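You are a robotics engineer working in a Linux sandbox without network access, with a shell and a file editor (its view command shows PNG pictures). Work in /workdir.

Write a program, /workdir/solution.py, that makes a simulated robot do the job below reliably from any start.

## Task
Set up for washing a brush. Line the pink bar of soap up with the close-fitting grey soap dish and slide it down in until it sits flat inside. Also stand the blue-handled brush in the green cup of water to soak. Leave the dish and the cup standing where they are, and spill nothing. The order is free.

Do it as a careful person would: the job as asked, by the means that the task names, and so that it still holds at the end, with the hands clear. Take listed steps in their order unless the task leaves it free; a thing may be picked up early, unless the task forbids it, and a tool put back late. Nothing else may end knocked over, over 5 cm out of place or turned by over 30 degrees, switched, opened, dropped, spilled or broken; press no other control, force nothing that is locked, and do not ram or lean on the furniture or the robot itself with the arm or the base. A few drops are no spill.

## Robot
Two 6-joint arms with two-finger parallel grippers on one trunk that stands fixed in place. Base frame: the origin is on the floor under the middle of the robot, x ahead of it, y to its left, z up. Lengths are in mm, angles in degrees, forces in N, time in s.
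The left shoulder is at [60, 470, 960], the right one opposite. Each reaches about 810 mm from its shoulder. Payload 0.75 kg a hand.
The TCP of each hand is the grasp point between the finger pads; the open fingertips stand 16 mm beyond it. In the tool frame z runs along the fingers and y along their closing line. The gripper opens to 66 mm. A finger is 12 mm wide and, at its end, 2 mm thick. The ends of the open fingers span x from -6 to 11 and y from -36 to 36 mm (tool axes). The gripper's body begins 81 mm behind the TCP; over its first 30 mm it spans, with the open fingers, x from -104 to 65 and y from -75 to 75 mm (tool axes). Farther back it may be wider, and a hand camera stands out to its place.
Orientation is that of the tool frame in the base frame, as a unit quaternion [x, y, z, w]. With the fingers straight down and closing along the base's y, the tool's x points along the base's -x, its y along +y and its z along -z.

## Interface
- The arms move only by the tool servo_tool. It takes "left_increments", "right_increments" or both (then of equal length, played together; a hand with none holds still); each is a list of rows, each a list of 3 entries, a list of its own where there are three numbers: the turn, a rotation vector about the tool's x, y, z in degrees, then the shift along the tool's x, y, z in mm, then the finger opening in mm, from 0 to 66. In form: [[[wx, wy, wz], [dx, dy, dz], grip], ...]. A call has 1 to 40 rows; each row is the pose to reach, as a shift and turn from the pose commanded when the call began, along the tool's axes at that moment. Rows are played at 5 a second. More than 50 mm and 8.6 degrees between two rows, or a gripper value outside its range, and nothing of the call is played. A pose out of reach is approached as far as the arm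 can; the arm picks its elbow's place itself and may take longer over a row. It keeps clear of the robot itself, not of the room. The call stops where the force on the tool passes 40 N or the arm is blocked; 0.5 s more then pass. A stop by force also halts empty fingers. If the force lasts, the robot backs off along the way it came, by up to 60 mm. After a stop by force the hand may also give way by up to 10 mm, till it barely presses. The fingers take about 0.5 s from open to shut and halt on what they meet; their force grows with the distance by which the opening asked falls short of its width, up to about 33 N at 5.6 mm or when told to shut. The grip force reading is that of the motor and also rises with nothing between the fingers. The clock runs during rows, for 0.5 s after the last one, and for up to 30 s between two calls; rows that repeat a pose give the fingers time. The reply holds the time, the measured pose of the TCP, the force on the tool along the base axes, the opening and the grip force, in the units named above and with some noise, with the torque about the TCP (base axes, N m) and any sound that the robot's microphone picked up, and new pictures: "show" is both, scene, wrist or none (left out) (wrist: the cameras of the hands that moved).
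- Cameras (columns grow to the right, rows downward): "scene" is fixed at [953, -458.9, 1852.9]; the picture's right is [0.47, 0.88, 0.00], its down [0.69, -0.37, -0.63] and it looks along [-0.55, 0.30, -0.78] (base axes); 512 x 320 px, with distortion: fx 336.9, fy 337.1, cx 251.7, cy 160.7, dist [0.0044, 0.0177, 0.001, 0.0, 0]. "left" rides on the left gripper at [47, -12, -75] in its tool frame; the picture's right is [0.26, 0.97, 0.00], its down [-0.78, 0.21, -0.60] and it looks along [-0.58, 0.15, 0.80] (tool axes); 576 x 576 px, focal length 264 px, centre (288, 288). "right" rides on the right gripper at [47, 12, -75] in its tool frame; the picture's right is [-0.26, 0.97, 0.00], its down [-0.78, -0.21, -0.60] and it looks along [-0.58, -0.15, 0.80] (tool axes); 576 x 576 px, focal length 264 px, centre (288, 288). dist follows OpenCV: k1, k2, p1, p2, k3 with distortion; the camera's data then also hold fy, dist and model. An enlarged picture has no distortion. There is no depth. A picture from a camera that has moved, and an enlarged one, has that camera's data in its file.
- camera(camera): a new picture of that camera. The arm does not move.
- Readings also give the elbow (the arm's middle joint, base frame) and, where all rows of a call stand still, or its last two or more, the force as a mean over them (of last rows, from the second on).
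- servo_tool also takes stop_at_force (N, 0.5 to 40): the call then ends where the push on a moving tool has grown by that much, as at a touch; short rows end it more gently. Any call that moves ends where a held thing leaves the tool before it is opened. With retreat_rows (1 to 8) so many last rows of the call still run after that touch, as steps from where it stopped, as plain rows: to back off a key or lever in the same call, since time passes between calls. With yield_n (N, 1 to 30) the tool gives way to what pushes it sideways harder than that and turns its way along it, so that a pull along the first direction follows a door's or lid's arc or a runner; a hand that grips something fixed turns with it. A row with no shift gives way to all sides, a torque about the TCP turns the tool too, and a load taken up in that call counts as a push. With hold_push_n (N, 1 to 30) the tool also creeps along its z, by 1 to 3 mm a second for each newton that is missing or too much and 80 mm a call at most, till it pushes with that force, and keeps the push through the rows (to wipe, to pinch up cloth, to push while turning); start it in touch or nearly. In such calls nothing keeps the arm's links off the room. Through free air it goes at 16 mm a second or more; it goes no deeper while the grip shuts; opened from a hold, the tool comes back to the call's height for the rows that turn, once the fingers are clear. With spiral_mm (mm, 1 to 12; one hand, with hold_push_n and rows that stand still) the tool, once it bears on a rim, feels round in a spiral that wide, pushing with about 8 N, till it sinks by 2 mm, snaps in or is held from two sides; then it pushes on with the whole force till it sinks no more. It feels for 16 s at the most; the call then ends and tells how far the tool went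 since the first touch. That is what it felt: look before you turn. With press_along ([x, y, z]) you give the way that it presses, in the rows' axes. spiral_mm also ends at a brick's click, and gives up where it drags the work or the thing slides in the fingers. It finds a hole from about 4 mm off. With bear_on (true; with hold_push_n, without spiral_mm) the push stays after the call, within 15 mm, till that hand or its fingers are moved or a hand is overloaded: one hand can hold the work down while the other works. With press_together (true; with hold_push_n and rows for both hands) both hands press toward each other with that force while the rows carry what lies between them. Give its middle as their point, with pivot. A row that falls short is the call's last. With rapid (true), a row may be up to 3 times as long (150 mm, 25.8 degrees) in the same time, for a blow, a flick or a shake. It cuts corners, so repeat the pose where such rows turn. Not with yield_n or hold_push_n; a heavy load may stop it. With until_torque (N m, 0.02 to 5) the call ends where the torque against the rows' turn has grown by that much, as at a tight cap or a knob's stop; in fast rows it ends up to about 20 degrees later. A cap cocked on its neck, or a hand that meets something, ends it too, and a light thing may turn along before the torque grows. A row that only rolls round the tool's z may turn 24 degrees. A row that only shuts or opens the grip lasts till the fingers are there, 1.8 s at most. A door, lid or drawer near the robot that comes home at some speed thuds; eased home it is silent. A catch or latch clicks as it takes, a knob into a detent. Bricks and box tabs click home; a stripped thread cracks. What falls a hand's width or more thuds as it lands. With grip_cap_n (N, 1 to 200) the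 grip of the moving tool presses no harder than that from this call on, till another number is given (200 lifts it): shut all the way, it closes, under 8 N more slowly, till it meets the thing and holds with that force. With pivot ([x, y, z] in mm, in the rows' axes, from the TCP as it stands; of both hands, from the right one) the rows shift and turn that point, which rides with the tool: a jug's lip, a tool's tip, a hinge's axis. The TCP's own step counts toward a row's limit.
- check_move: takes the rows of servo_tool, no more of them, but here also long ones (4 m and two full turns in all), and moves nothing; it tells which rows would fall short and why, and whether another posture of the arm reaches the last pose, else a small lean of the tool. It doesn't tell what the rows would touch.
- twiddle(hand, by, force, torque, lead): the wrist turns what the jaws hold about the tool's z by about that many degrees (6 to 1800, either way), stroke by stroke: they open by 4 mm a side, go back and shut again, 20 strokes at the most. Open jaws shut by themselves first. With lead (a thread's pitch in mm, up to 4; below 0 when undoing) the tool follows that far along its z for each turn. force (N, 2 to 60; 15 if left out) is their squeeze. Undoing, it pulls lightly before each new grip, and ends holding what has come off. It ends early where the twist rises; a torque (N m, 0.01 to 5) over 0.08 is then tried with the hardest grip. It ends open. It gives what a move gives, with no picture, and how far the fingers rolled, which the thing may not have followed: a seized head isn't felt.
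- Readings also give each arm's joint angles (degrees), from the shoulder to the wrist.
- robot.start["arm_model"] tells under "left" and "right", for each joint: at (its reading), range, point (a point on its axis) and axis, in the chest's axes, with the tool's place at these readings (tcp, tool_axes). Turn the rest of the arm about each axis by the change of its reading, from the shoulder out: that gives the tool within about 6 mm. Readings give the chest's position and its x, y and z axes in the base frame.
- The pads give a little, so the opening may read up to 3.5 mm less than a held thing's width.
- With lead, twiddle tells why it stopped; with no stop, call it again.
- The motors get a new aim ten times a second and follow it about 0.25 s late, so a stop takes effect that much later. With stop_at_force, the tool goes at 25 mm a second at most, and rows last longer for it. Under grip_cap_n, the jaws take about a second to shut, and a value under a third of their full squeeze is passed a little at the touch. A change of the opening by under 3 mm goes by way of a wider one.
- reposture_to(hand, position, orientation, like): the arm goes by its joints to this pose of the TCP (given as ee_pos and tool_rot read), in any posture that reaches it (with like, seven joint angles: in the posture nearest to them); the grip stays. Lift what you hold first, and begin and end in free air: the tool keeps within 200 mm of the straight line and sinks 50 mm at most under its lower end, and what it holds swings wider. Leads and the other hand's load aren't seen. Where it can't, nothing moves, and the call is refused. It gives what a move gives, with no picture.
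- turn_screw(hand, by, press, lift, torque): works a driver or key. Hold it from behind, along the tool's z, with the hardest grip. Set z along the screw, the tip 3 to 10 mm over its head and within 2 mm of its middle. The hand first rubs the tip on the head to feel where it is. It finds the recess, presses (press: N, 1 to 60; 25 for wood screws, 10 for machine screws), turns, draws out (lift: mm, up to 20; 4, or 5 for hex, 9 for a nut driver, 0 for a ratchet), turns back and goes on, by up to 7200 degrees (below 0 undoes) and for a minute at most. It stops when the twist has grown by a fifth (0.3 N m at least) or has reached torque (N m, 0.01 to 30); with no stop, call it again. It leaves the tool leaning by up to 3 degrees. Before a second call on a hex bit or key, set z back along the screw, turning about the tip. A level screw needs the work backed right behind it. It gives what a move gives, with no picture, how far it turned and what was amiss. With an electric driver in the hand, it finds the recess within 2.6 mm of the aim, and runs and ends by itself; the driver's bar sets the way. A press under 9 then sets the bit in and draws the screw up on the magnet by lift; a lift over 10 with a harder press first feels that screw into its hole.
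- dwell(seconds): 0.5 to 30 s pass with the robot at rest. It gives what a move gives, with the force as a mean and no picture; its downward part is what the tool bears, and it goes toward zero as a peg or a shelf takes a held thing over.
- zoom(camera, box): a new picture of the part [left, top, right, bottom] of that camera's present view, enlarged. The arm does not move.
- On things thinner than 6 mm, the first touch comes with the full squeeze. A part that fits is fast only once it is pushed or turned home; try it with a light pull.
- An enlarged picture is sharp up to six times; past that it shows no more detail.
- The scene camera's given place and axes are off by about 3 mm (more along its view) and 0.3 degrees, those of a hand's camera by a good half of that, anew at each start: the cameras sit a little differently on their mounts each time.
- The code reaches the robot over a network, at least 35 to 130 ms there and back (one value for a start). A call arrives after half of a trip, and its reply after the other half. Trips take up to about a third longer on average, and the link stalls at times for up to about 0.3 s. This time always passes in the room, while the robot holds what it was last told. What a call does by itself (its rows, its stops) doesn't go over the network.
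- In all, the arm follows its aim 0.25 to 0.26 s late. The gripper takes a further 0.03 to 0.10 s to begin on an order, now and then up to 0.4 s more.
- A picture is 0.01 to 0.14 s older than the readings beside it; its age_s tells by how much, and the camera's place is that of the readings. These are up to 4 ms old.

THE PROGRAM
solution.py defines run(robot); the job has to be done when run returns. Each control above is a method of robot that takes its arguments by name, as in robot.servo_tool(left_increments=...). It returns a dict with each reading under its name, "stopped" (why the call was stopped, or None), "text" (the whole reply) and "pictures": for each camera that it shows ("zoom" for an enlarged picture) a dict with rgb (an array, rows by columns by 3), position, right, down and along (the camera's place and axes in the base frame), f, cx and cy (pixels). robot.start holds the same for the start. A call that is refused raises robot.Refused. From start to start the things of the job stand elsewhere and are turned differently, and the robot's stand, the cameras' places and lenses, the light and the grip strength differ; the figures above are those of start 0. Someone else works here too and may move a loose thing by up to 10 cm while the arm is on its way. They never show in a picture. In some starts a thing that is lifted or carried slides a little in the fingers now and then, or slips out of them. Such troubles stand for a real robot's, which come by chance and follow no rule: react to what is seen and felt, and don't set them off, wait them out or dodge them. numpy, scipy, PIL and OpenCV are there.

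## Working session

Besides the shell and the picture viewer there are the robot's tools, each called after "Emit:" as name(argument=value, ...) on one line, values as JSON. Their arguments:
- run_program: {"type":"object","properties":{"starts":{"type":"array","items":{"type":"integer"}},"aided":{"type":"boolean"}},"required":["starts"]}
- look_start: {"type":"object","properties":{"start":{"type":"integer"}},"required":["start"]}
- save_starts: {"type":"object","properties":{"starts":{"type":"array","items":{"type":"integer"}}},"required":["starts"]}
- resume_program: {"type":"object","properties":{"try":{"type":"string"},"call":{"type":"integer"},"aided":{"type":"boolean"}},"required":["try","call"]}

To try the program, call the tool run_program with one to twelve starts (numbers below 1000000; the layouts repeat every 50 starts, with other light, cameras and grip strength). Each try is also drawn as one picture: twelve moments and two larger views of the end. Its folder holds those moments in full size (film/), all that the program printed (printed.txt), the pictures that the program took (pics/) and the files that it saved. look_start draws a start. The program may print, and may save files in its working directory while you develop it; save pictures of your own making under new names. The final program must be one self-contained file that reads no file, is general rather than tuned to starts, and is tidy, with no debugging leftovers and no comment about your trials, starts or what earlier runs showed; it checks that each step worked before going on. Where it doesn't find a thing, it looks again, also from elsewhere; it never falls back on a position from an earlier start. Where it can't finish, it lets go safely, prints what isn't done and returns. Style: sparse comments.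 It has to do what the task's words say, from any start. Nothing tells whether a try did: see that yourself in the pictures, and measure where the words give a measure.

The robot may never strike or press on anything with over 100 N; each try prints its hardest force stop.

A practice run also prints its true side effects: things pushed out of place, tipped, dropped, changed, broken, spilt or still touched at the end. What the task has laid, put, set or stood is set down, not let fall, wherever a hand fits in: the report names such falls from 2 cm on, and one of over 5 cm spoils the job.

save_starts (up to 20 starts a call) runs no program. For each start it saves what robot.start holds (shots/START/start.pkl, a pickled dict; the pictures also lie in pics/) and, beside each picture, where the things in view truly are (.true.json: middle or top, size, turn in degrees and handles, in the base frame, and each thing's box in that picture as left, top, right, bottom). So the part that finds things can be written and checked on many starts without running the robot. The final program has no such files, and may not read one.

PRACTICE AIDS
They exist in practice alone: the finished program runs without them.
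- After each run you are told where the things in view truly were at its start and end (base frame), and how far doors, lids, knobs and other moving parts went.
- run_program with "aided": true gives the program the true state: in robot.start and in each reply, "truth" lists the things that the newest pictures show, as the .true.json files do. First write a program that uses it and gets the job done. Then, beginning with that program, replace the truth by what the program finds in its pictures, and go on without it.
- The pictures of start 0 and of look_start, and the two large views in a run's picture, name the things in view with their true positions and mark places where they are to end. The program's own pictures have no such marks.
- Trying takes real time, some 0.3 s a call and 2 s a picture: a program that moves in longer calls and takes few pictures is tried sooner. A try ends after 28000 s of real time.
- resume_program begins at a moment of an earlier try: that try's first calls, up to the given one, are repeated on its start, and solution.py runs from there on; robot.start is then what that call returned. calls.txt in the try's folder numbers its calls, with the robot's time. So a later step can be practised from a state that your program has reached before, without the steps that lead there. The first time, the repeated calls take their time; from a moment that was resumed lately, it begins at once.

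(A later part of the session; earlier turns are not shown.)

```bash
cd /workdir; ls; cat build.sh; wc -l src/*; cat src/a_geom* src/b_view*
```

```text
build.sh
dev
lay.py
m0.png
m1.png
m2.png
m3.png
pics
reach.py
runs
shots
solution.py
src
start0
tab.py
v.png
w.png
w0.png
w1.png
#!/bin/sh
cd /workdir
cat src/*.py > dev/prog.py
if [ "$1" = final ]; then cp dev/prog.py solution.py; else cat dev/prog.py dev/wrap.py > solution.py; fi
   87 src/a_geom.py
   90 src/b_view.py
  262 src/c_things.py
  101 src/d_map.py
  228 src/e_arm.py
  361 src/f_job.py
 1129 total
"""Lay the bar of soap in its dish and stand the blue brush in the cup of water.

Enlarged scene pictures give a map of the paint marks on the table. Matching a hand's
picture to that map tells where the hand truly is; fitting outlines tells where the things are.
Lengths are in mm, angles in degrees, poses are 4 x 4 matrices in the base frame.
"""
from functools import cached_property
from itertools import product

import cv2
import numpy as np
from scipy.spatial.transform import Rotation

TABLE = 860.0
UP = np.array([0.0, 0.0, 1.0])
norm, inv = np.linalg.norm, np.linalg.inv


class Setback(Exception):
    """A step did not work and has to be tried afresh."""


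# ---------------------------------------------------------------- geometry

def turn(axis, degrees):
    a = np.radians(degrees)
    i, j = {"x": (1, 2), "y": (2, 0), "z": (0, 1)}[axis]
    T = np.broadcast_to(np.eye(4), np.shape(a) + (4, 4)).copy()
    T[..., i, i] = T[..., j, j] = np.cos(a)
    T[..., j, i], T[..., i, j] = np.sin(a), -np.sin(a)
    return T


def shift(*xyz):
    p = np.asarray(xyz[0] if len(xyz) == 1 else xyz, float)
    T = np.broadcast_to(np.eye(4), p.shape[:-1] + (4, 4)).copy()
    T[..., :3, 3] = p
    return T


def carry(T, points):
    return points @ np.swapaxes(T[..., :3, :3], -1, -2) + T[..., None, :3, 3]


def nudge(T, change):
    """Turn T about its own origin by change[:3] and shift it by change[3:], in base axes."""
    change = np.asarray(change, float)
    turned = Rotation.from_rotvec(change[..., :3].reshape(-1, 3), degrees=True).as_matrix()
    out = shift(T[..., :3, 3] + change[..., 3:])
    out[..., :3, :3] = turned.reshape(change.shape[:-1] + (3, 3)) @ T[..., :3, :3]
    return out


def change_between(A, B):
    turned = Rotation.from_matrix(B[:3, :3] @ A[:3, :3].T).as_rotvec(degrees=True)
    return np.r_[turned, B[:3, 3] - A[:3, 3]]


def angle(a, b):
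    cos = (a * b).sum(-1) / (norm(a, axis=-1) * norm(b, axis=-1))
    return np.degrees(np.arccos(np.clip(cos, -1, 1)))


def heading(v):
    return np.degrees(np.arctan2(v[..., 1], v[..., 0]))


def rounded_box(a, b, radius, z):
    t = (np.arange(48) + 0.5) * np.pi / 24
    return np.column_stack([(a - radius) * np.sign(np.cos(t)) + radius * np.cos(t),
                            (b - radius) * np.sign(np.sin(t)) + radius * np.sin(t), 0 * t + z])


def robust_fit(misses, leeway, start=None, scale=1.5):
    """Parameters, zero give or take `leeway`, that make the misses small, and how sure they are."""
    y = np.zeros(len(leeway)) if start is None else start / np.maximum(leeway, 1e-9)
    for _ in range(5):
        x = y * leeway
        r = misses(x)
        J = np.column_stack([(misses(x + step) - r) * 100 * give if give else 0 * r
                             for step, give in zip(np.eye(len(x)) / 100, leeway)])
        weighted = J.T / (1 + (r / scale) ** 2)
        spread = inv(weighted @ J + np.eye(len(x)))
        y = spread @ weighted @ (J @ y - r)
    return y * leeway, np.sqrt(np.diag(spread)) * leeway


# ---------------------------------------------------------------- pictures

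def blur(image, sigma):
    return cv2.GaussianBlur(image, (0, 0), sigma)


def sample(image, uv):
    uv = np.clip(uv, -10, 1e4).astype(np.float32)
    if uv.ndim == 2:
        return sample(image, uv[None])[0]
    return cv2.remap(image, uv[..., 0], uv[..., 1], cv2.INTER_LINEAR, borderValue=0)


def morph(mask, operation, size):
    disc = cv2.getStructuringElement(cv2.MORPH_ELLIPSE, (size, size))
    return cv2.morphologyEx(mask.astype(np.uint8), operation, disc)


def peak_offset(before, at, after):
    return np.clip(0.5 * (before - after) / np.minimum(before - 2 * at + after, -1e-9), -1, 1)


class View:
    """A picture with its camera's pose; `hidden` marks the pixels that the hand covers."""

    def __init__(self, picture):
        self.rgb = picture["rgb"].astype(np.float32)
        self.pose = shift(picture["position"])
        axes = np.column_stack([picture["right"], picture["down"], picture["along"]])
        self.pose[:3, :3] = Rotation.from_matrix(axes).as_matrix()
        self.focal = np.array([picture["f"], picture.get("fy", picture["f"])])
        self.centre = np.array([picture["cx"], picture["cy"]]) - 0.5
        self.dist = picture.get("dist")
        self.size = np.array(self.rgb.shape[1::-1])
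        self.hidden = np.zeros(self.rgb.shape[:2], np.uint8)

    def project(self, points):
        d = (points - self.pose[:3, 3]) @ self.pose[:3, :3]
        x, y = np.moveaxis(d[..., :2] / np.maximum(d[..., 2:], 1.0), -1, 0)
        if self.dist is not None:
            k1, k2, p1, p2, k3 = self.dist
            r = np.minimum(x * x + y * y, 2)
            gain = 1 + r * (k1 + r * (k2 + r * k3))
            x, y = (x * gain + 2 * p1 * x * y + p2 * (r + 2 * x * x),
                    y * gain + 2 * p2 * x * y + p1 * (r + 2 * y * y))
        return np.stack([x, y], -1) * self.focal + self.centre

    def on_plane(self, uv, z):
        n = (np.asarray(uv, float) - self.centre) / self.focal
        if self.dist is not None:
            n = cv2.undistortPoints(n.reshape(-1, 1, 2), np.eye(3), np.array(self.dist, float)).reshape(n.shape)
        d = np.concatenate([n, np.ones_like(n[..., :1])], -1) @ self.pose[:3, :3].T
        return self.pose[:3, 3] + d * (z - self.pose[2, 3]) / np.minimum(d[..., 2:], -1e-3)

    def mm_per_pixel(self, points):
        return np.maximum((points - self.pose[:3, 3]) @ self.pose[:3, 2], 1.0) / self.focal[0]

    def shows(self, uv):
        inside = ((uv > 2) & (uv < self.size - 3)).all(-1)
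        return inside & (sample(self.hidden, uv) == 0)

    def fill(self, points):
        mask = np.zeros_like(self.hidden)
        hull = cv2.convexHull(np.clip(self.project(points), -3000, 3000).round().astype(np.int32))
        return cv2.fillConvexPoly(mask, hull, 1)

    def hide(self, points):
        self.hidden |= morph(self.fill(points), cv2.MORPH_DILATE, 7)

    @cached_property
    def tone(self):
        """Red, green and blue as shares of the white table's."""
        pixels = self.rgb.reshape(-1, 3)[::7]
        level = pixels.min(1)
        white = np.median(pixels[level >= 0.8 * np.percentile(level, 97)], 0)
        return cv2.split((blur(self.rgb, 0.8) + 2) / (white + 2))

    @cached_property
    def table(self):
        """The pixels within the table's outline."""
        bright = morph(np.minimum.reduce(self.tone) > 0.7, cv2.MORPH_OPEN, 5)
        count, labels, stats, _ = cv2.connectedComponentsWithStats(bright)
        mask = np.zeros_like(bright)
        if count > 1:
            areas = np.r_[0, stats[1:, cv2.CC_STAT_AREA]]
            points = cv2.findNonZero((areas > 0.1 * areas.max())[labels].astype(np.uint8))
            cv2.fillConvexPoly(mask, cv2.convexHull(points), 1)
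        return mask
```

```bash
cd /workdir; cat src/c_things*; cat src/d_map*
```

```text
# ---------------------------------------------------------------- things

# How far a thing may differ from a guess: turns about, then shifts along, its own axes.
LYING = np.array([0, 0, 60, 60, 60, 0.0])
LOOSE = np.array([12, 12, 60, 60, 60, 10.0])
GRIPPED = np.array([6, 15, 5, 15, 4, 5.0])


def outline(view, points, count=100):
    """Evenly spaced points of a convex body's outline, as weights on `points`, with normals."""
    uv = view.project(points)
    a = cv2.convexHull(uv.astype(np.float32), returnPoints=False)[:, 0]
    b = np.roll(a, -1)
    lengths = norm(uv[b] - uv[a], axis=1) + 1e-9
    run = np.r_[0, np.cumsum(lengths)]
    at = (np.arange(count) + 0.5) * run[-1] / count
    k = np.searchsorted(run, at) - 1
    a, b = a[k], b[k]
    depth = view.mm_per_pixel(points)
    t = (at - run[k]) / lengths[k]
    t = t * depth[a] / (t * depth[a] + (1 - t) * depth[b])
    weights = np.zeros((count, len(points)))
    weights[np.arange(count), a] = 1 - t
    weights[np.arange(count), b] += t
    normals = (uv[b] - uv[a])[:, ::-1] * [1, -1] / lengths[k, None]
    return weights, normals * np.sign(((uv[a] - uv[a].mean(0)) * normals).sum())


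def find_edges(image, uv, normals, reach):
    """Where `image` falls most steeply along each normal, and by how much."""
    steps = np.arange(-np.ceil(reach) - 2, np.ceil(reach) + 2.1, 0.5)
    profile = sample(image, uv[:, None] + steps[:, None] * normals[:, None])
    fall, steps = profile[:, :-4] - profile[:, 4:], steps[2:-2]
    k = 1 + (fall * np.exp(-0.4 * (steps / reach) ** 2))[:, 1:-1].argmax(1)
    i = np.arange(len(uv))
    offset = steps[k] + 0.5 * peak_offset(fall[i, k - 1], fall[i, k], fall[i, k + 1])
    return uv + offset[:, None] * normals, fall[i, k]


class Thing:
    """A thing known by its colour and convex outline; `pose` is where it was last seen."""
    yaws = (0, 45, 90, 135)
    uncoloured = 0.45

    def __init__(self, holder=None):
        self.pose = None
        self.holder = holder

    def reliable(self, points):
        return np.ones(len(points), bool)

    def distance(self, points):
        low, high, corner = self.bounds
        beyond = np.abs(carry(inv(self.pose), points) - np.add(low, high) / 2) - np.subtract(high, low) / 2
        side = norm(np.maximum(beyond[..., :2] + corner, 0), axis=-1) - corner
        top = beyond[..., 2]
        return np.hypot(np.maximum(side, 0), np.maximum(top, 0)) + np.minimum(np.maximum(side, top), 0)

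    def fit(self, views, guess, leeway=LYING, reaches=(10, 6, 3, 2, 1.5)):
        """Move `guess` onto the edges in the views.

        Returns the pose, the share of its visible outline that lies on edges, and the share visible.
        """
        images = [self.contrast(*view.tone) for view in views]

        def posed(x):
            return guess @ nudge(np.eye(4), x)

        def misses(x):
            T = posed(x)
            return np.concatenate([((view.project(carry(T, local)) - edge) * normal).sum(1) / slack
                                   for view, local, edge, normal, slack in found])

        x = np.zeros(6)
        for reach in reaches:
            found, visible = [], 0
            for view, image in zip(views, images):
                weights, normals = outline(view, carry(posed(x), self.points))
                local = weights @ self.points
                points = carry(posed(x), local)
                uv, scale = view.project(points), view.mm_per_pixel(points)
                edges, strength = find_edges(image, uv, normals, np.clip(reach / np.median(scale), 2, 40))
                seen = view.shows(uv) & self.reliable(local)
                good = seen & view.shows(edges) & (strength > 0.04)
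                visible += seen.sum()
                found.append((view, local[good], edges[good], normals[good],
                              np.maximum(0.6, 0.3 / scale[good]) * max(1, reach / 2.5)))
            if sum(len(item[1]) for item in found) < 12:
                return guess, 0.0, visible / 100
            x = robust_fit(misses, leeway / 3, x)[0]
        return posed(x), (np.abs(misses(x)) < 2.5).sum() / visible, visible / 100

    def coloured_share(self, view, T):
        inside = (view.fill(carry(T, self.points)) > 0) & (view.hidden == 0)
        return self.colour(*(channel[inside] for channel in view.tone)).mean() if inside.sum() > 20 else 0.0

    def blobs(self, view):
        """Patches of the thing's colour and of about its size, as points at its height."""
        on_table = morph(view.table, cv2.MORPH_DILATE, self.overhang) > view.hidden
        mask = morph(morph(self.colour(*view.tone) & on_table, cv2.MORPH_CLOSE, 5), cv2.MORPH_OPEN, self.grain)
        found = []
        for contour in cv2.findContours(mask, cv2.RETR_EXTERNAL, cv2.CHAIN_APPROX_NONE)[0]:
            points = view.on_plane(contour[:, 0], TABLE + self.height)
            area = cv2.contourArea(cv2.convexHull(points[:, :2].astype(np.float32)))
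            middle = (points.max(0) + points.min(0)) / 2
            if 0.15 < area / self.area < 5 and 150 < middle[0] < 800 and abs(middle[1]) < 700:
                found.append((abs(np.log(area / self.area)), middle, points))
        return [item[1:] for item in sorted(found, key=lambda item: item[0])]

    def guesses(self, middle, points):
        return [shift(middle[0], middle[1], TABLE + self.rest) @ turn("z", yaw) for yaw in self.yaws]

    def merit(self, view, T, support):
        return min(support, self.coloured_share(view, T) + self.uncoloured)

    def detect(self, view):
        """Poses at which the thing may be resting on the table, each with its merit."""
        found = []
        for blob in self.blobs(view)[:3]:
            tried = []
            for guess in self.guesses(*blob):
                T, support, visible = self.fit([view], guess, reaches=(16, 10, 5, 2.5, 1.5))
                tried.append((self.merit(view, T, support) * min(1, visible / 0.35), T))
            found.append(max(tried, key=lambda item: item[0]))
        return found


class Dish(Thing):
    """Origin on the table, x along its length. Its foot merges with its shadow, so only the rim counts."""
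    name, height, rest, area, grain, overhang = "dish", 20, 0, 11000, 7, 1
    points = np.vstack([rounded_box(61, 43.5, 23, 23.6), rounded_box(49, 31.5, 14, 0)])
    bounds = (-62, -45, 0), (62, 45, 24), 22

    def reliable(self, points):
        return points[:, 2] > 22

    @staticmethod
    def contrast(r, g, b):
        return -(r + g + b) / 6

    @staticmethod
    def colour(r, g, b):
        return (g > 0.13) & (g < 0.68) & (np.abs(r - g) < 0.16 * g) & (np.abs(b - g) < 0.25 * g)


class Cup(Thing):
    """Origin on the table."""
    name, height, rest, area, grain, overhang = "cup", 50, 0, 8000, 3, 41
    points = np.vstack([rounded_box(36.7, 36.7, 36.7, 99.5), rounded_box(28, 28, 28, 0)])
    bounds = (-37, -37, 0), (37, 37, 100), 37
    yaws = (0,)

    def fit(self, views, guess, leeway=LYING, **options):
        return super().fit(views, guess, leeway * [1, 1, 0, 1, 1, 1], **options)

    @staticmethod
    def contrast(r, g, b):
        return np.clip((g - (r + b) / 2) / (g + 0.1), 0, 0.3) - 0.3 * r

    @staticmethod
    def colour(r, g, b):
        return (g > 1.25 * r) & (g > 1.2 * b) & (g > 0.06)


FLIPS, TILTS = np.array(list(product((0, 180), range(-40, 51, 5)))).T


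def pinches(dip):
    """Tool poses that close across a thing's y, with the fingertips `dip` below its origin."""
    tips = shift(np.outer(5.2 * np.abs(np.sin(np.radians(TILTS))) - dip, UP))
    return turn("z", FLIPS) @ tips @ turn("y", 180 - TILTS) @ shift(-3, 0, -16)


class Soap(Thing):
    """Origin at its middle, x along its length."""
    name, height, rest, area, grain, overhang = "soap", 15, 15, 5000, 3, 15
    points = np.vstack([rounded_box(43 - inset, 27.4 - inset, 22 - inset, z * side)
                        for inset, z in ((0, 2.5), (0.7, 6), (2.2, 9), (4.8, 11.8), (8.5, 13.8), (14, 15))
                        for side in (-1, 1)])
    hull = np.vstack([rounded_box(43, 27, 22, z)[::3] for z in (-15, 15)])
    bounds = (-43, -28, -15), (43, 28, 15), 20
    uncoloured = 0.2
    grasps, grasp_strain = pinches(9), ((TILTS + 5) / 24) ** 2
    widths, opening, parting = (45, 62), 66, 62
    stages = (45, 22, 9)

    @staticmethod
    def contrast(r, g, b):
        return np.clip((r - g) / (r + g + 0.15), 0, 0.22)

    @staticmethod
    def colour(r, g, b):
        return (r > 1.13 * g) & (r < 2.3 * g) & (b > 0.95 * g) & (b < 1.05 * r) & (r > 0.3)

    def homes(self):
        return self.holder.pose @ shift(0, 0, 25) @ turn("z", np.array([0, 180]))

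    def is_home(self):
        T = inv(self.holder.pose) @ self.pose
        return norm(T[:2, 3]) < 7 and T[2, 3] < 29.5 and abs(T[1, 0]) < 0.17 and angle(T[:3, 2], UP) < 7


class Brush(Thing):
    """Origin on its axis where it is gripped, x toward the bristles. The outline is that of the handle."""
    name, height, rest, area, grain, overhang = "brush", 7, 6.5, 1900, 1, 15
    END, NECK, TIP = -73, 84, 139
    points = np.array([[x, r * np.cos(t), 0.84 * r * np.sin(t)]
                       for x, r in ((END, 1.5), (END + 2, 2.8), (-30, 5), (0, 6.5), (30, 7.3), (NECK, 5.8))
                       for t in np.arange(16) * np.pi / 8])
    head = np.array([[x, y, 0.0] for x in range(100, 136, 5) for y in (-8, -4, 0, 4, 8)])
    hull = np.array([[x, side * (13 if x > 90 else 5), 0.0] for x in np.linspace(END, TIP, 15) for side in (-1, 1)])
    bounds = (END, -10, -7), (TIP, 10, 7), 5
    uncoloured = 0.35
    grasps, grasp_strain = pinches(6.5), np.where(FLIPS, 2 + ((TILTS + 10) / 24) ** 2, ((TILTS - 12) / 24) ** 2)
    widths, opening, parting = (6, 18), 34, 44
    stages = (135, 105, 55, 20)

    def fit(self, views, guess, leeway=LYING, **options):
        return super().fit(views, guess, leeway * [0, 1, 1, 1, 1, 1], **options)

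    @staticmethod
    def contrast(r, g, b):
        return np.clip((b - r) / (b + r + 0.1), 0, 0.4) * 0.5 - 0.25 * r

    @staticmethod
    def colour(r, g, b):
        return (b > 1.45 * r) & (b > 1.3 * g) & (r < 0.55) & (b > 0.12)

    def guesses(self, middle, points):
        centre = points.mean(0)
        along = np.linalg.svd(points - centre, full_matrices=False)[2][0]
        found = []
        for way in (along, -along):
            s = (points - centre) @ way
            for origin in {round((s.min() - self.END) / 12) * 12, round((s.max() - self.NECK) / 12) * 12}:
                x, y, _ = centre + origin * way
                found.append(shift(x, y, TABLE + self.rest) @ turn("z", heading(way)))
        return found

    def merit(self, view, T, support):
        uv = view.project(carry(T, self.head))
        uv = uv[view.shows(uv)]
        headless = 0.0
        if len(uv):
            r, g, b = (sample(channel, uv) for channel in view.tone)
            headless = ((r > 0.75) & (b < 1.07 * r)).mean()
        return super().merit(view, T, support) - 0.4 * headless

    def homes(self):
        """Bristles on the cup's floor, the handle leaning across to the rim."""
        return (self.holder.pose @ turn("z", np.arange(0, 360, 10)) @ shift(11, 0, 7) @ turn("y", 72)
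                @ shift(-self.TIP, 0, 0))

    def is_home(self):
        T = inv(self.holder.pose) @ self.pose
        down = T[:3, 0]
        if down[2] > -0.7:
            return False
        at_rim = T[:3, 3] + down * (100 - T[2, 3]) / down[2]
        return norm(at_rim[:2]) < 42 and T[2, 3] + self.TIP * down[2] < 35


# ---------------------------------------------------------------- the table as a map

def specks(view, grid):
    """The fine marks on the bare table as seen from straight above, and where they are valid."""
    solid = morph(np.minimum.reduce(view.tone) < 0.55, cv2.MORPH_OPEN, 5)
    solid |= morph(Soap.colour(*view.tone), cv2.MORPH_OPEN, 21)
    solid = morph(solid, cv2.MORPH_CLOSE, 15) | view.hidden | (1 - view.table)
    uv = view.project(grid)
    du, dv = np.gradient(uv, axis=0), np.gradient(uv, axis=1)
    area = np.abs(du[..., 0] * dv[..., 1] - du[..., 1] * dv[..., 0])
    sharp = area > 0.4 * np.maximum(norm(du, axis=-1), norm(dv, axis=-1))
    valid = (sharp & (sample(1 - morph(solid, cv2.MORPH_DILATE, 9), uv) > 0)).astype(np.float32)
    image = sample(np.log(blur(view.rgb, 0.6) + 8), uv) * valid[..., None]
    fine, wide = (blur(image, sigma) / (blur(valid, sigma)[..., None] + 1e-4) for sigma in (1, 5))
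    marks = (fine - wide) * valid[..., None]
    return np.tanh((2 * marks - marks.mean(2, keepdims=True)) / 0.06), valid


class TableMap:
    """The table's marks at 1 mm a pixel."""
    CORNER, SIZE, WINDOW = np.array([130, -720]), np.array([800, 1440]), 560
    LEEWAY = np.array([4, 4, 4, 10, 10, 8.0])

    def __init__(self):
        cells = np.moveaxis(np.indices(self.SIZE), 0, -1) + self.CORNER
        self.grid = np.dstack([cells, np.full(self.SIZE, TABLE)])
        self.total = np.zeros(self.grid.shape, np.float32)
        self.weight = np.zeros(self.SIZE, np.float32)

    def window(self, middle):
        i, j = np.clip(middle[:2] - self.CORNER - self.WINDOW / 2, 0, self.SIZE - self.WINDOW).astype(int)
        return np.s_[i:i + self.WINDOW, j:j + self.WINDOW]

    def add(self, view):
        window = self.window(view.on_plane(view.size / 2, TABLE))
        marks, valid = specks(view, self.grid[window])
        weight = valid * blur(valid, 3) ** 4
        self.total[window] += marks * weight[..., None]
        self.weight[window] += weight

    def room(self, points):
        """How far the points lie inside the bare part of the table."""
        depth = cv2.distanceTransform(morph(self.weight > 0, cv2.MORPH_CLOSE, 11), cv2.DIST_L2, 3)
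        return sample(depth, (points[..., :2] - self.CORNER)[..., ::-1])

    def matches(self, view, window, search, half, least):
        """Pixels of the view, the map's points that look like them, and the likeness."""
        grid = self.grid[window]
        marks, valid = specks(view, grid)
        valid = morph(valid, cv2.MORPH_ERODE, 7)
        corners = cv2.cornerMinEigenVal(marks.mean(2) + (marks[..., 0] - marks[..., 2]) / 2, 9, 3) * valid
        peaks = np.argwhere((corners == cv2.dilate(corners, np.ones((17, 17)))) & (corners > 2e-3))
        pad, side = search + half, 2 * half + 1
        border = (pad, pad), (pad, pad), (0, 0)
        marks = np.pad(marks * valid[..., None], border)
        known = np.pad(self.total[window] / (self.weight[window][..., None] + 1e-6), border)
        energy = cv2.boxFilter((known * known).sum(2), -1, (side, side), normalize=False)[half:, half:]
        found = []
        for i, j in peaks[np.argsort(-corners[tuple(peaks.T)])][:120]:
            patch = marks[i + search:i + search + side, j + search:j + search + side]
            score = cv2.matchTemplate(known[i:i + 2 * pad + 1, j:j + 2 * pad + 1], patch, cv2.TM_CCORR)
            score /= np.sqrt((energy[i:i + 2 * search + 1, j:j + 2 * search + 1] + 2) * (patch * patch).sum())
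            u, v = np.unravel_index(score.argmax(), score.shape)
            if score[u, v] > least and min(u, v) > 0 and max(u, v) < 2 * search:
                moved = [u + peak_offset(*score[u - 1:u + 2, v]), v + peak_offset(*score[u, v - 1:v + 2])]
                found.append([*view.project(grid[i, j]), *(grid[i, j, :2] + moved - search), score[u, v]])
        found = np.reshape(found, (-1, 5))
        return found[:, :2], found[:, 2:4], found[:, 4]

    def locate(self, view, tool, mount):
        """The tool's true pose from the picture of its camera, or None if the picture doesn't tell."""
        ahead = view.on_plane(view.size * [0.5, 0.3], TABLE) - view.pose[:3, 3]
        window = self.window(view.pose[:3, 3] + ahead * min(1, 250 / norm(ahead[:2])))

        def misses(x):
            view.pose = nudge(tool, x) @ mount
            return (view.on_plane(pixels, TABLE)[:, :2] - points).ravel() * 2

        pixels, points, likeness = self.matches(view, window, 50, 20, 0.3)
        if len(pixels) < 4:
            return None
        r = misses(np.zeros(6)).reshape(-1, 2) / 3
        J = np.stack([misses(step).reshape(-1, 2) / 3 - r for step in np.eye(6)], -1) * self.LEEWAY
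        trios = np.random.default_rng(0).integers(len(r), size=(1500, 3))
        A, b = J[trios].reshape(-1, 6, 6), r[trios].reshape(-1, 6, 1)
        At = np.swapaxes(A, 1, 2)
        y = -np.linalg.solve(At @ A + np.eye(6), At @ b)[..., 0]
        left = norm(r + np.einsum("nij,kj->kni", J, y), axis=-1)
        best = (np.exp(-(left / 2.3) ** 2) @ likeness - 0.05 * (y * y).sum(1)).argmax()
        pixels, points = pixels[left[best] < 3.3], points[left[best] < 3.3]
        x = robust_fit(misses, self.LEEWAY, y[best] * self.LEEWAY, scale=4)[0]
        for search, half in ((6, 12), (3, 9)):
            view.pose = nudge(tool, x) @ mount
            pixels, points, _ = self.matches(view, window, search, half, 0.55)
            if len(pixels) < 6:
                return None
            x, doubt = robust_fit(misses, self.LEEWAY, x)
        agreeing = (norm(misses(x).reshape(-1, 2), axis=1) < 2).sum()
        return nudge(tool, x) if agreeing >= 8 and doubt[3:].max() < 2 else None
```

```bash
cd /workdir; cat src/e_arm*
```

```text
# ---------------------------------------------------------------- arms

UPPER_ARM, FOREARM, HAND, REACH = np.array([59.55, 0, 300]), np.array([0, 0, 300.0]), 199.7, 592.0
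JOINT_LIMITS = np.array([[-110, -80, 25, -165, 12, -172], [110, 68, 165, 165, 123, 172]])
RAIL = np.array([*product((-20, 22), np.linspace(-75, 75, 9), (-81, -97, -113)), *product((-20, 22), (-35, 35), [-135])])
BRACKET = np.array([[x, y, z] for x, z in ((-104, -93), (-83, -101), (-62, -110), (-118, -122), (-30, -120), (-85, -138))
                    for y in (-23, 0, 23)])
CAMERA = np.array(list(product((44, 64), (-22, 22), (-73, -92))))
BODY = np.vstack([RAIL, BRACKET, CAMERA])
# The open fingers' edges as the camera sees them, projected on the plane of the tips.
NEAR_FINGER = np.array([[3.6, 46.4], [8.1, 33], [-2.2, 33], [-20.2, 39.1]])
FAR_FINGER = np.array([[3.5, 51.4], [8.1, 33], [-2.2, 33], [-21.5, 46.1]])


def finger(gap, side):
    sections = (16, 5.2, 2), (4, 7.6, 7), (-9, 10.2, 12.5), (-29, 14.2, 22), (-48, 21, 38), (-78, 20, 40)
    return np.array([[3 + s * half, side * (gap / 2 + t * thick), z]
                     for z, half, thick in sections for s in (-1, 1) for t in (0, 1)])


class Arm:
    """`q` holds the joint angles as read, `aim` as commanded; `error` leads from the read pose to the true one."""

    def __init__(self, robot, name):
        self.robot, self.name = robot, name
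        self.side = 1 if name == "left" else -1
        self.shoulder = np.array([60, 470 * self.side, 960.0])
        self.signs = np.array([-1, 1, 1, -1, 1, -1]) if name == "left" else np.ones(6)
        self.error, self.drift = np.zeros(6), np.zeros((2, 6))
        self.grip, self.load, self.grasp = 66.0, None, None
        self.read(robot.start)
        self.aim = self.q - self.lag(self.q).mean(0)
        self.mount = inv(self.frames(self.q)[2]) @ View(robot.start["pictures"][name]).pose
        self.mount[:3, 3] = 47.1, -12.5 * self.side, -75.9

    def read(self, reply):
        self.q = np.array(reply[self.name + "_joint angles"])[[0, 1, 3, 4, 5, 6]] * self.signs
        self.gap = reply[self.name + "_finger_gap"]
        self.reading = shift(reply[self.name + "_ee_pos"])
        self.reading[:3, :3] = Rotation.from_quat(reply[self.name + "_tool_rot"]).as_matrix()

    @property
    def pose(self):
        return nudge(self.reading, self.error)

    def frames(self, q):
        q = np.moveaxis(q, -1, 0)
        elbow = shift(self.shoulder) @ turn("z", q[0]) @ turn("y", q[1]) @ shift(UPPER_ARM)
        wrist = elbow @ turn("y", q[2]) @ shift(FOREARM)
        return elbow, wrist, wrist @ turn("z", q[3]) @ turn("y", q[4]) @ turn("z", q[5]) @ shift(0, 0, HAND)

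    def bend_to(self, points, link):
        """The first three joint angles that bring the end of `link`, fixed to the forearm, to the points."""
        def pitch(v):
            return np.degrees(np.arctan2(v[..., 0], v[..., 2]))

        p = points - self.shoulder
        out = np.sqrt(np.maximum(p[..., 0] ** 2 + p[..., 1] ** 2 - link[..., 1] ** 2, 1))
        a, b = norm(UPPER_ARM), np.hypot(link[..., 0], link[..., 2])
        bend = np.degrees(np.arccos(np.clip((out ** 2 + p[..., 2] ** 2 - a * a - b * b) / (2 * a * b), -1, 1)))
        elbow = np.maximum(bend + pitch(UPPER_ARM) - pitch(link), 31)
        end = UPPER_ARM + (turn("y", elbow)[..., :3, :3] @ link[..., None])[..., 0]
        return np.stack([heading(p) - np.degrees(np.arctan2(link[..., 1], out)),
                         np.degrees(np.arctan2(out, p[..., 2])) - pitch(end), elbow], -1)

    def solve(self, T):
        """Joint angles for read poses, and how far the tool has to lean about its pads to reach them."""
        pads, length = T @ shift(0, 0, 10), HAND + 10
        out, z = pads[..., :3, 3] - self.shoulder, pads[..., :3, 2]
        far = norm(out, axis=-1)
        cos = (far * far + length * length - REACH * REACH) / (2 * far * length)
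        lean = np.maximum(angle(out, z) - np.degrees(np.arccos(np.clip(cos, -1, 1))), 0)
        axis = np.cross(z, out)
        axis *= (lean / (norm(axis, axis=-1) + 1e-9))[..., None]
        wrist = nudge(pads, np.concatenate([axis, 0 * axis], -1)) @ shift(0, 0, -length)
        q = self.bend_to(wrist[..., :3, 3], FOREARM)
        M = turn("y", -q[..., 1] - q[..., 2]) @ turn("z", -q[..., 0]) @ wrist
        rest = np.stack([np.arctan2(M[..., 1, 2], M[..., 0, 2]), np.arccos(np.clip(M[..., 2, 2], -1, 1)),
                         np.arctan2(M[..., 2, 1], -M[..., 2, 0])], -1)
        return np.concatenate([q, np.degrees(rest)], -1), np.where(cos < 1, lean, 90)

    def joints_for(self, T):
        """Joint angles that give the true pose T."""
        q, lean = self.solve(nudge(T, -self.error))
        if lean > 35 or (q < JOINT_LIMITS[0]).any() or (q > JOINT_LIMITS[1]).any():
            raise Setback("a pose is out of reach")
        return q

    def path(self, goal, rise=0.0, drop=0.0):
        """Joint angles along a way that rises, runs straight while the wrist turns, and drops to the goal."""
        a, b = self.frames(np.array([self.q, goal]))[2][:, :3, 3]
        t = np.linspace(0, 1, 61)[:, None]
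        points = np.vstack([a + rise * UP * t[:-1:3], (a + rise * UP) * (1 - t) + (b + drop * UP) * t,
                            b + drop * UP * (1 - t[3::3])])
        wrist = self.q[3:] + np.r_[np.zeros(20), t[:, 0], np.ones(20)][:, None] * (goal - self.q)[3:]
        link = FOREARM + (turn("z", wrist[:, 0]) @ turn("y", wrist[:, 1]))[:, :3, 2] * HAND
        return np.hstack([self.bend_to(points, link), wrist])

    def lag(self, q):
        """Where friction and weight leave the joints, against their aim, after turning down and up."""
        _, wrist, tool = (norm(T[:2, 3] - self.shoulder[:2]) for T in self.frames(q))
        return self.drift + [[0.15, 0.4 + 0.003 * wrist + 0.0017 * tool, 0.95, 0.27, 0.27, 0.27],
                             [-0.15, 0.2, -0.15, -0.27, -0.27, -0.27]]

    def send(self, poses):
        base = inv(self.frames(self.aim)[2])
        steps = [change_between(np.eye(4), base @ T) for T in poses]
        rows = [[step[:3].tolist(), step[3:].tolist(), float(self.grip)] for step in steps]
        try:
            reply = self.robot.servo_tool(**{self.name + "_increments": rows}, show="none")
        except self.robot.Refused as refusal:
            raise Setback(f"a move was refused: {refusal}")
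        self.read(reply)
        if reply["stopped"]:
            self.drift[:] = 0
            self.aim = self.q - self.lag(self.q).mean(0)
        if self.load and self.grip == 0 and not self.load.widths[0] < self.gap < self.load.widths[1]:
            self.load = None
            raise Setback("it slipped out")
        if reply["stopped"]:
            raise Setback(f"the arm stopped: {reply['stopped']}")

    def follow(self, path, step=25.0, learn=True):
        """Run along joint angles, leading each joint by its lag."""
        aims, at, way = [self.aim], self.q, np.zeros(6, int)
        for q in path:
            moving = np.abs(q - at) > 0.04
            way = np.where(moving, q > at, way)
            at = np.where(moving, q, at)
            aims.append(np.where(moving, q - self.lag(q)[way, range(6)], aims[-1]))
        aims, moved = np.array(aims), at != self.q
        poses = self.frames(aims)[2]
        strides = np.array([change_between(A, B) for A, B in zip(poses, poses[1:])])
        run = np.r_[0, np.cumsum(np.maximum(norm(strides[:, :3], axis=1) / 6.5, norm(strides[:, 3:], axis=1) / step))]
        marks = np.linspace(0, run[-1], int(run[-1]) + 2)
        last = marks[-1] - marks[-2]
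        marks = np.r_[marks[1:-1], run[-1] - last * np.array([0.4, 0.1, 0, 0])]
        rows = np.column_stack([np.interp(marks, run, column) for column in aims.T])
        for part in np.array_split(rows, len(rows) // 25 + 1):
            self.send(self.frames(part)[2])
            self.aim = part[-1]
        if learn:
            surprise = self.q - self.aim - self.lag(self.q)[way, range(6)]
            self.drift[way, range(6)] += 0.7 * surprise * moved

    def settle(self, goal, within=1.2):
        for _ in range(3):
            miss = change_between(self.reading, self.frames(goal)[2])
            if norm(miss[3:]) < within and norm(miss[:3]) < within:
                break
            self.follow(self.path(goal))

    def move(self, T, step=12.0, touching=False):
        """Go straight to the true pose T nearby."""
        goal = self.joints_for(T)
        if np.abs(goal - self.q).max() > 60:
            raise Setback("the wrist would have to flip")
        self.follow(self.path(goal), step, learn=not touching)
        if not touching:
            self.settle(goal)

    def set_grip(self, grip):
        self.grip = grip
        self.send([self.frames(self.aim)[2]] * 5)

    def reposture(self, T):
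        """Go by the joints to a read pose; the aim is then known exactly."""
        q = self.solve(T)[0]
        try:
            reply = self.robot.reposture_to(hand=self.name, position=T[:3, 3].tolist(),
                                            orientation=Rotation.from_matrix(T[:3, :3]).as_quat().tolist(),
                                            like=np.insert(q * self.signs, 2, 0).tolist())
        except self.robot.Refused as refusal:
            raise Setback(f"a move was refused: {refusal}")
        self.read(reply)
        self.drift[:] = 0
        self.aim = self.q - self.lag(self.q).mean(0) if reply["stopped"] else q

    def links(self, q, tool):
        """Points on the axis of the wrist and the forearm."""
        elbow, wrist, _ = (T[..., None, :3, 3] + self.error[3:] for T in self.frames(q))
        return np.concatenate([carry(tool, np.array([[0, 0, -160.0]])),
                               wrist + np.linspace(0, 1, 6)[:, None] * (elbow - wrist)], -2)

    def hide_in(self, view, beyond):
        """Mark the parts of this arm that lie in front of the point `beyond`."""
        cube = np.array(list(product((-32, 32), repeat=3)))
        links = self.links(self.q, self.pose)[:, None] + cube
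        parts = [carry(self.pose, part) for part in (finger(self.gap, -1), finger(self.gap, 1), RAIL, BRACKET, CAMERA)]
        for part in parts + [np.vstack(links[:2]), np.vstack(links[1:])]:
            if view.mm_per_pixel(part.mean(0)) < view.mm_per_pixel(beyond):
                view.hide(part)

    def picture(self):
        view = View(self.robot.camera(camera=self.name)["pictures"][self.name])
        if self.gap > 65:
            self.calibrate(view)
        view.pose = self.pose @ self.mount
        for side in (-1, 1):
            for part in (finger(self.gap, side)[:16], finger(self.gap, side)[12:]):
                view.hide(carry(self.pose, part))
        return view

    def calibrate(self, view):
        """Find the camera's place on the hand from the fingertips in its picture."""
        points, normals = [], []
        view.pose = self.mount
        for corners, side in ((NEAR_FINGER, -self.side), (FAR_FINGER, self.side)):
            corners = np.column_stack([corners * [1, side], np.full(4, 16)])
            uv = view.project(corners)
            for k in range(3):
                normal = (uv[k + 1] - uv[k])[::-1] * [1, -1]
                points += list(np.linspace(corners[k], corners[k + 1], 12)[2:-2])
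                normals += [normal / norm(normal) * np.sign(normal @ (uv[k] - uv.mean(0)))] * 8
        points, normals = np.array(points), np.array(normals)

        def misses(x):
            view.pose = shift(x) @ self.mount
            return ((view.project(points) - edges) * normals).sum(1)[clear]

        for reach in (14, 4):
            view.pose = self.mount
            edges, strength = find_edges(-np.minimum(view.tone[1], 0.5), view.project(points), normals, reach)
            clear = strength > 0.1
            if clear.sum() > 30:
                self.mount = shift(robust_fit(misses, np.ones(3), scale=reach / 4)[0]) @ self.mount
```

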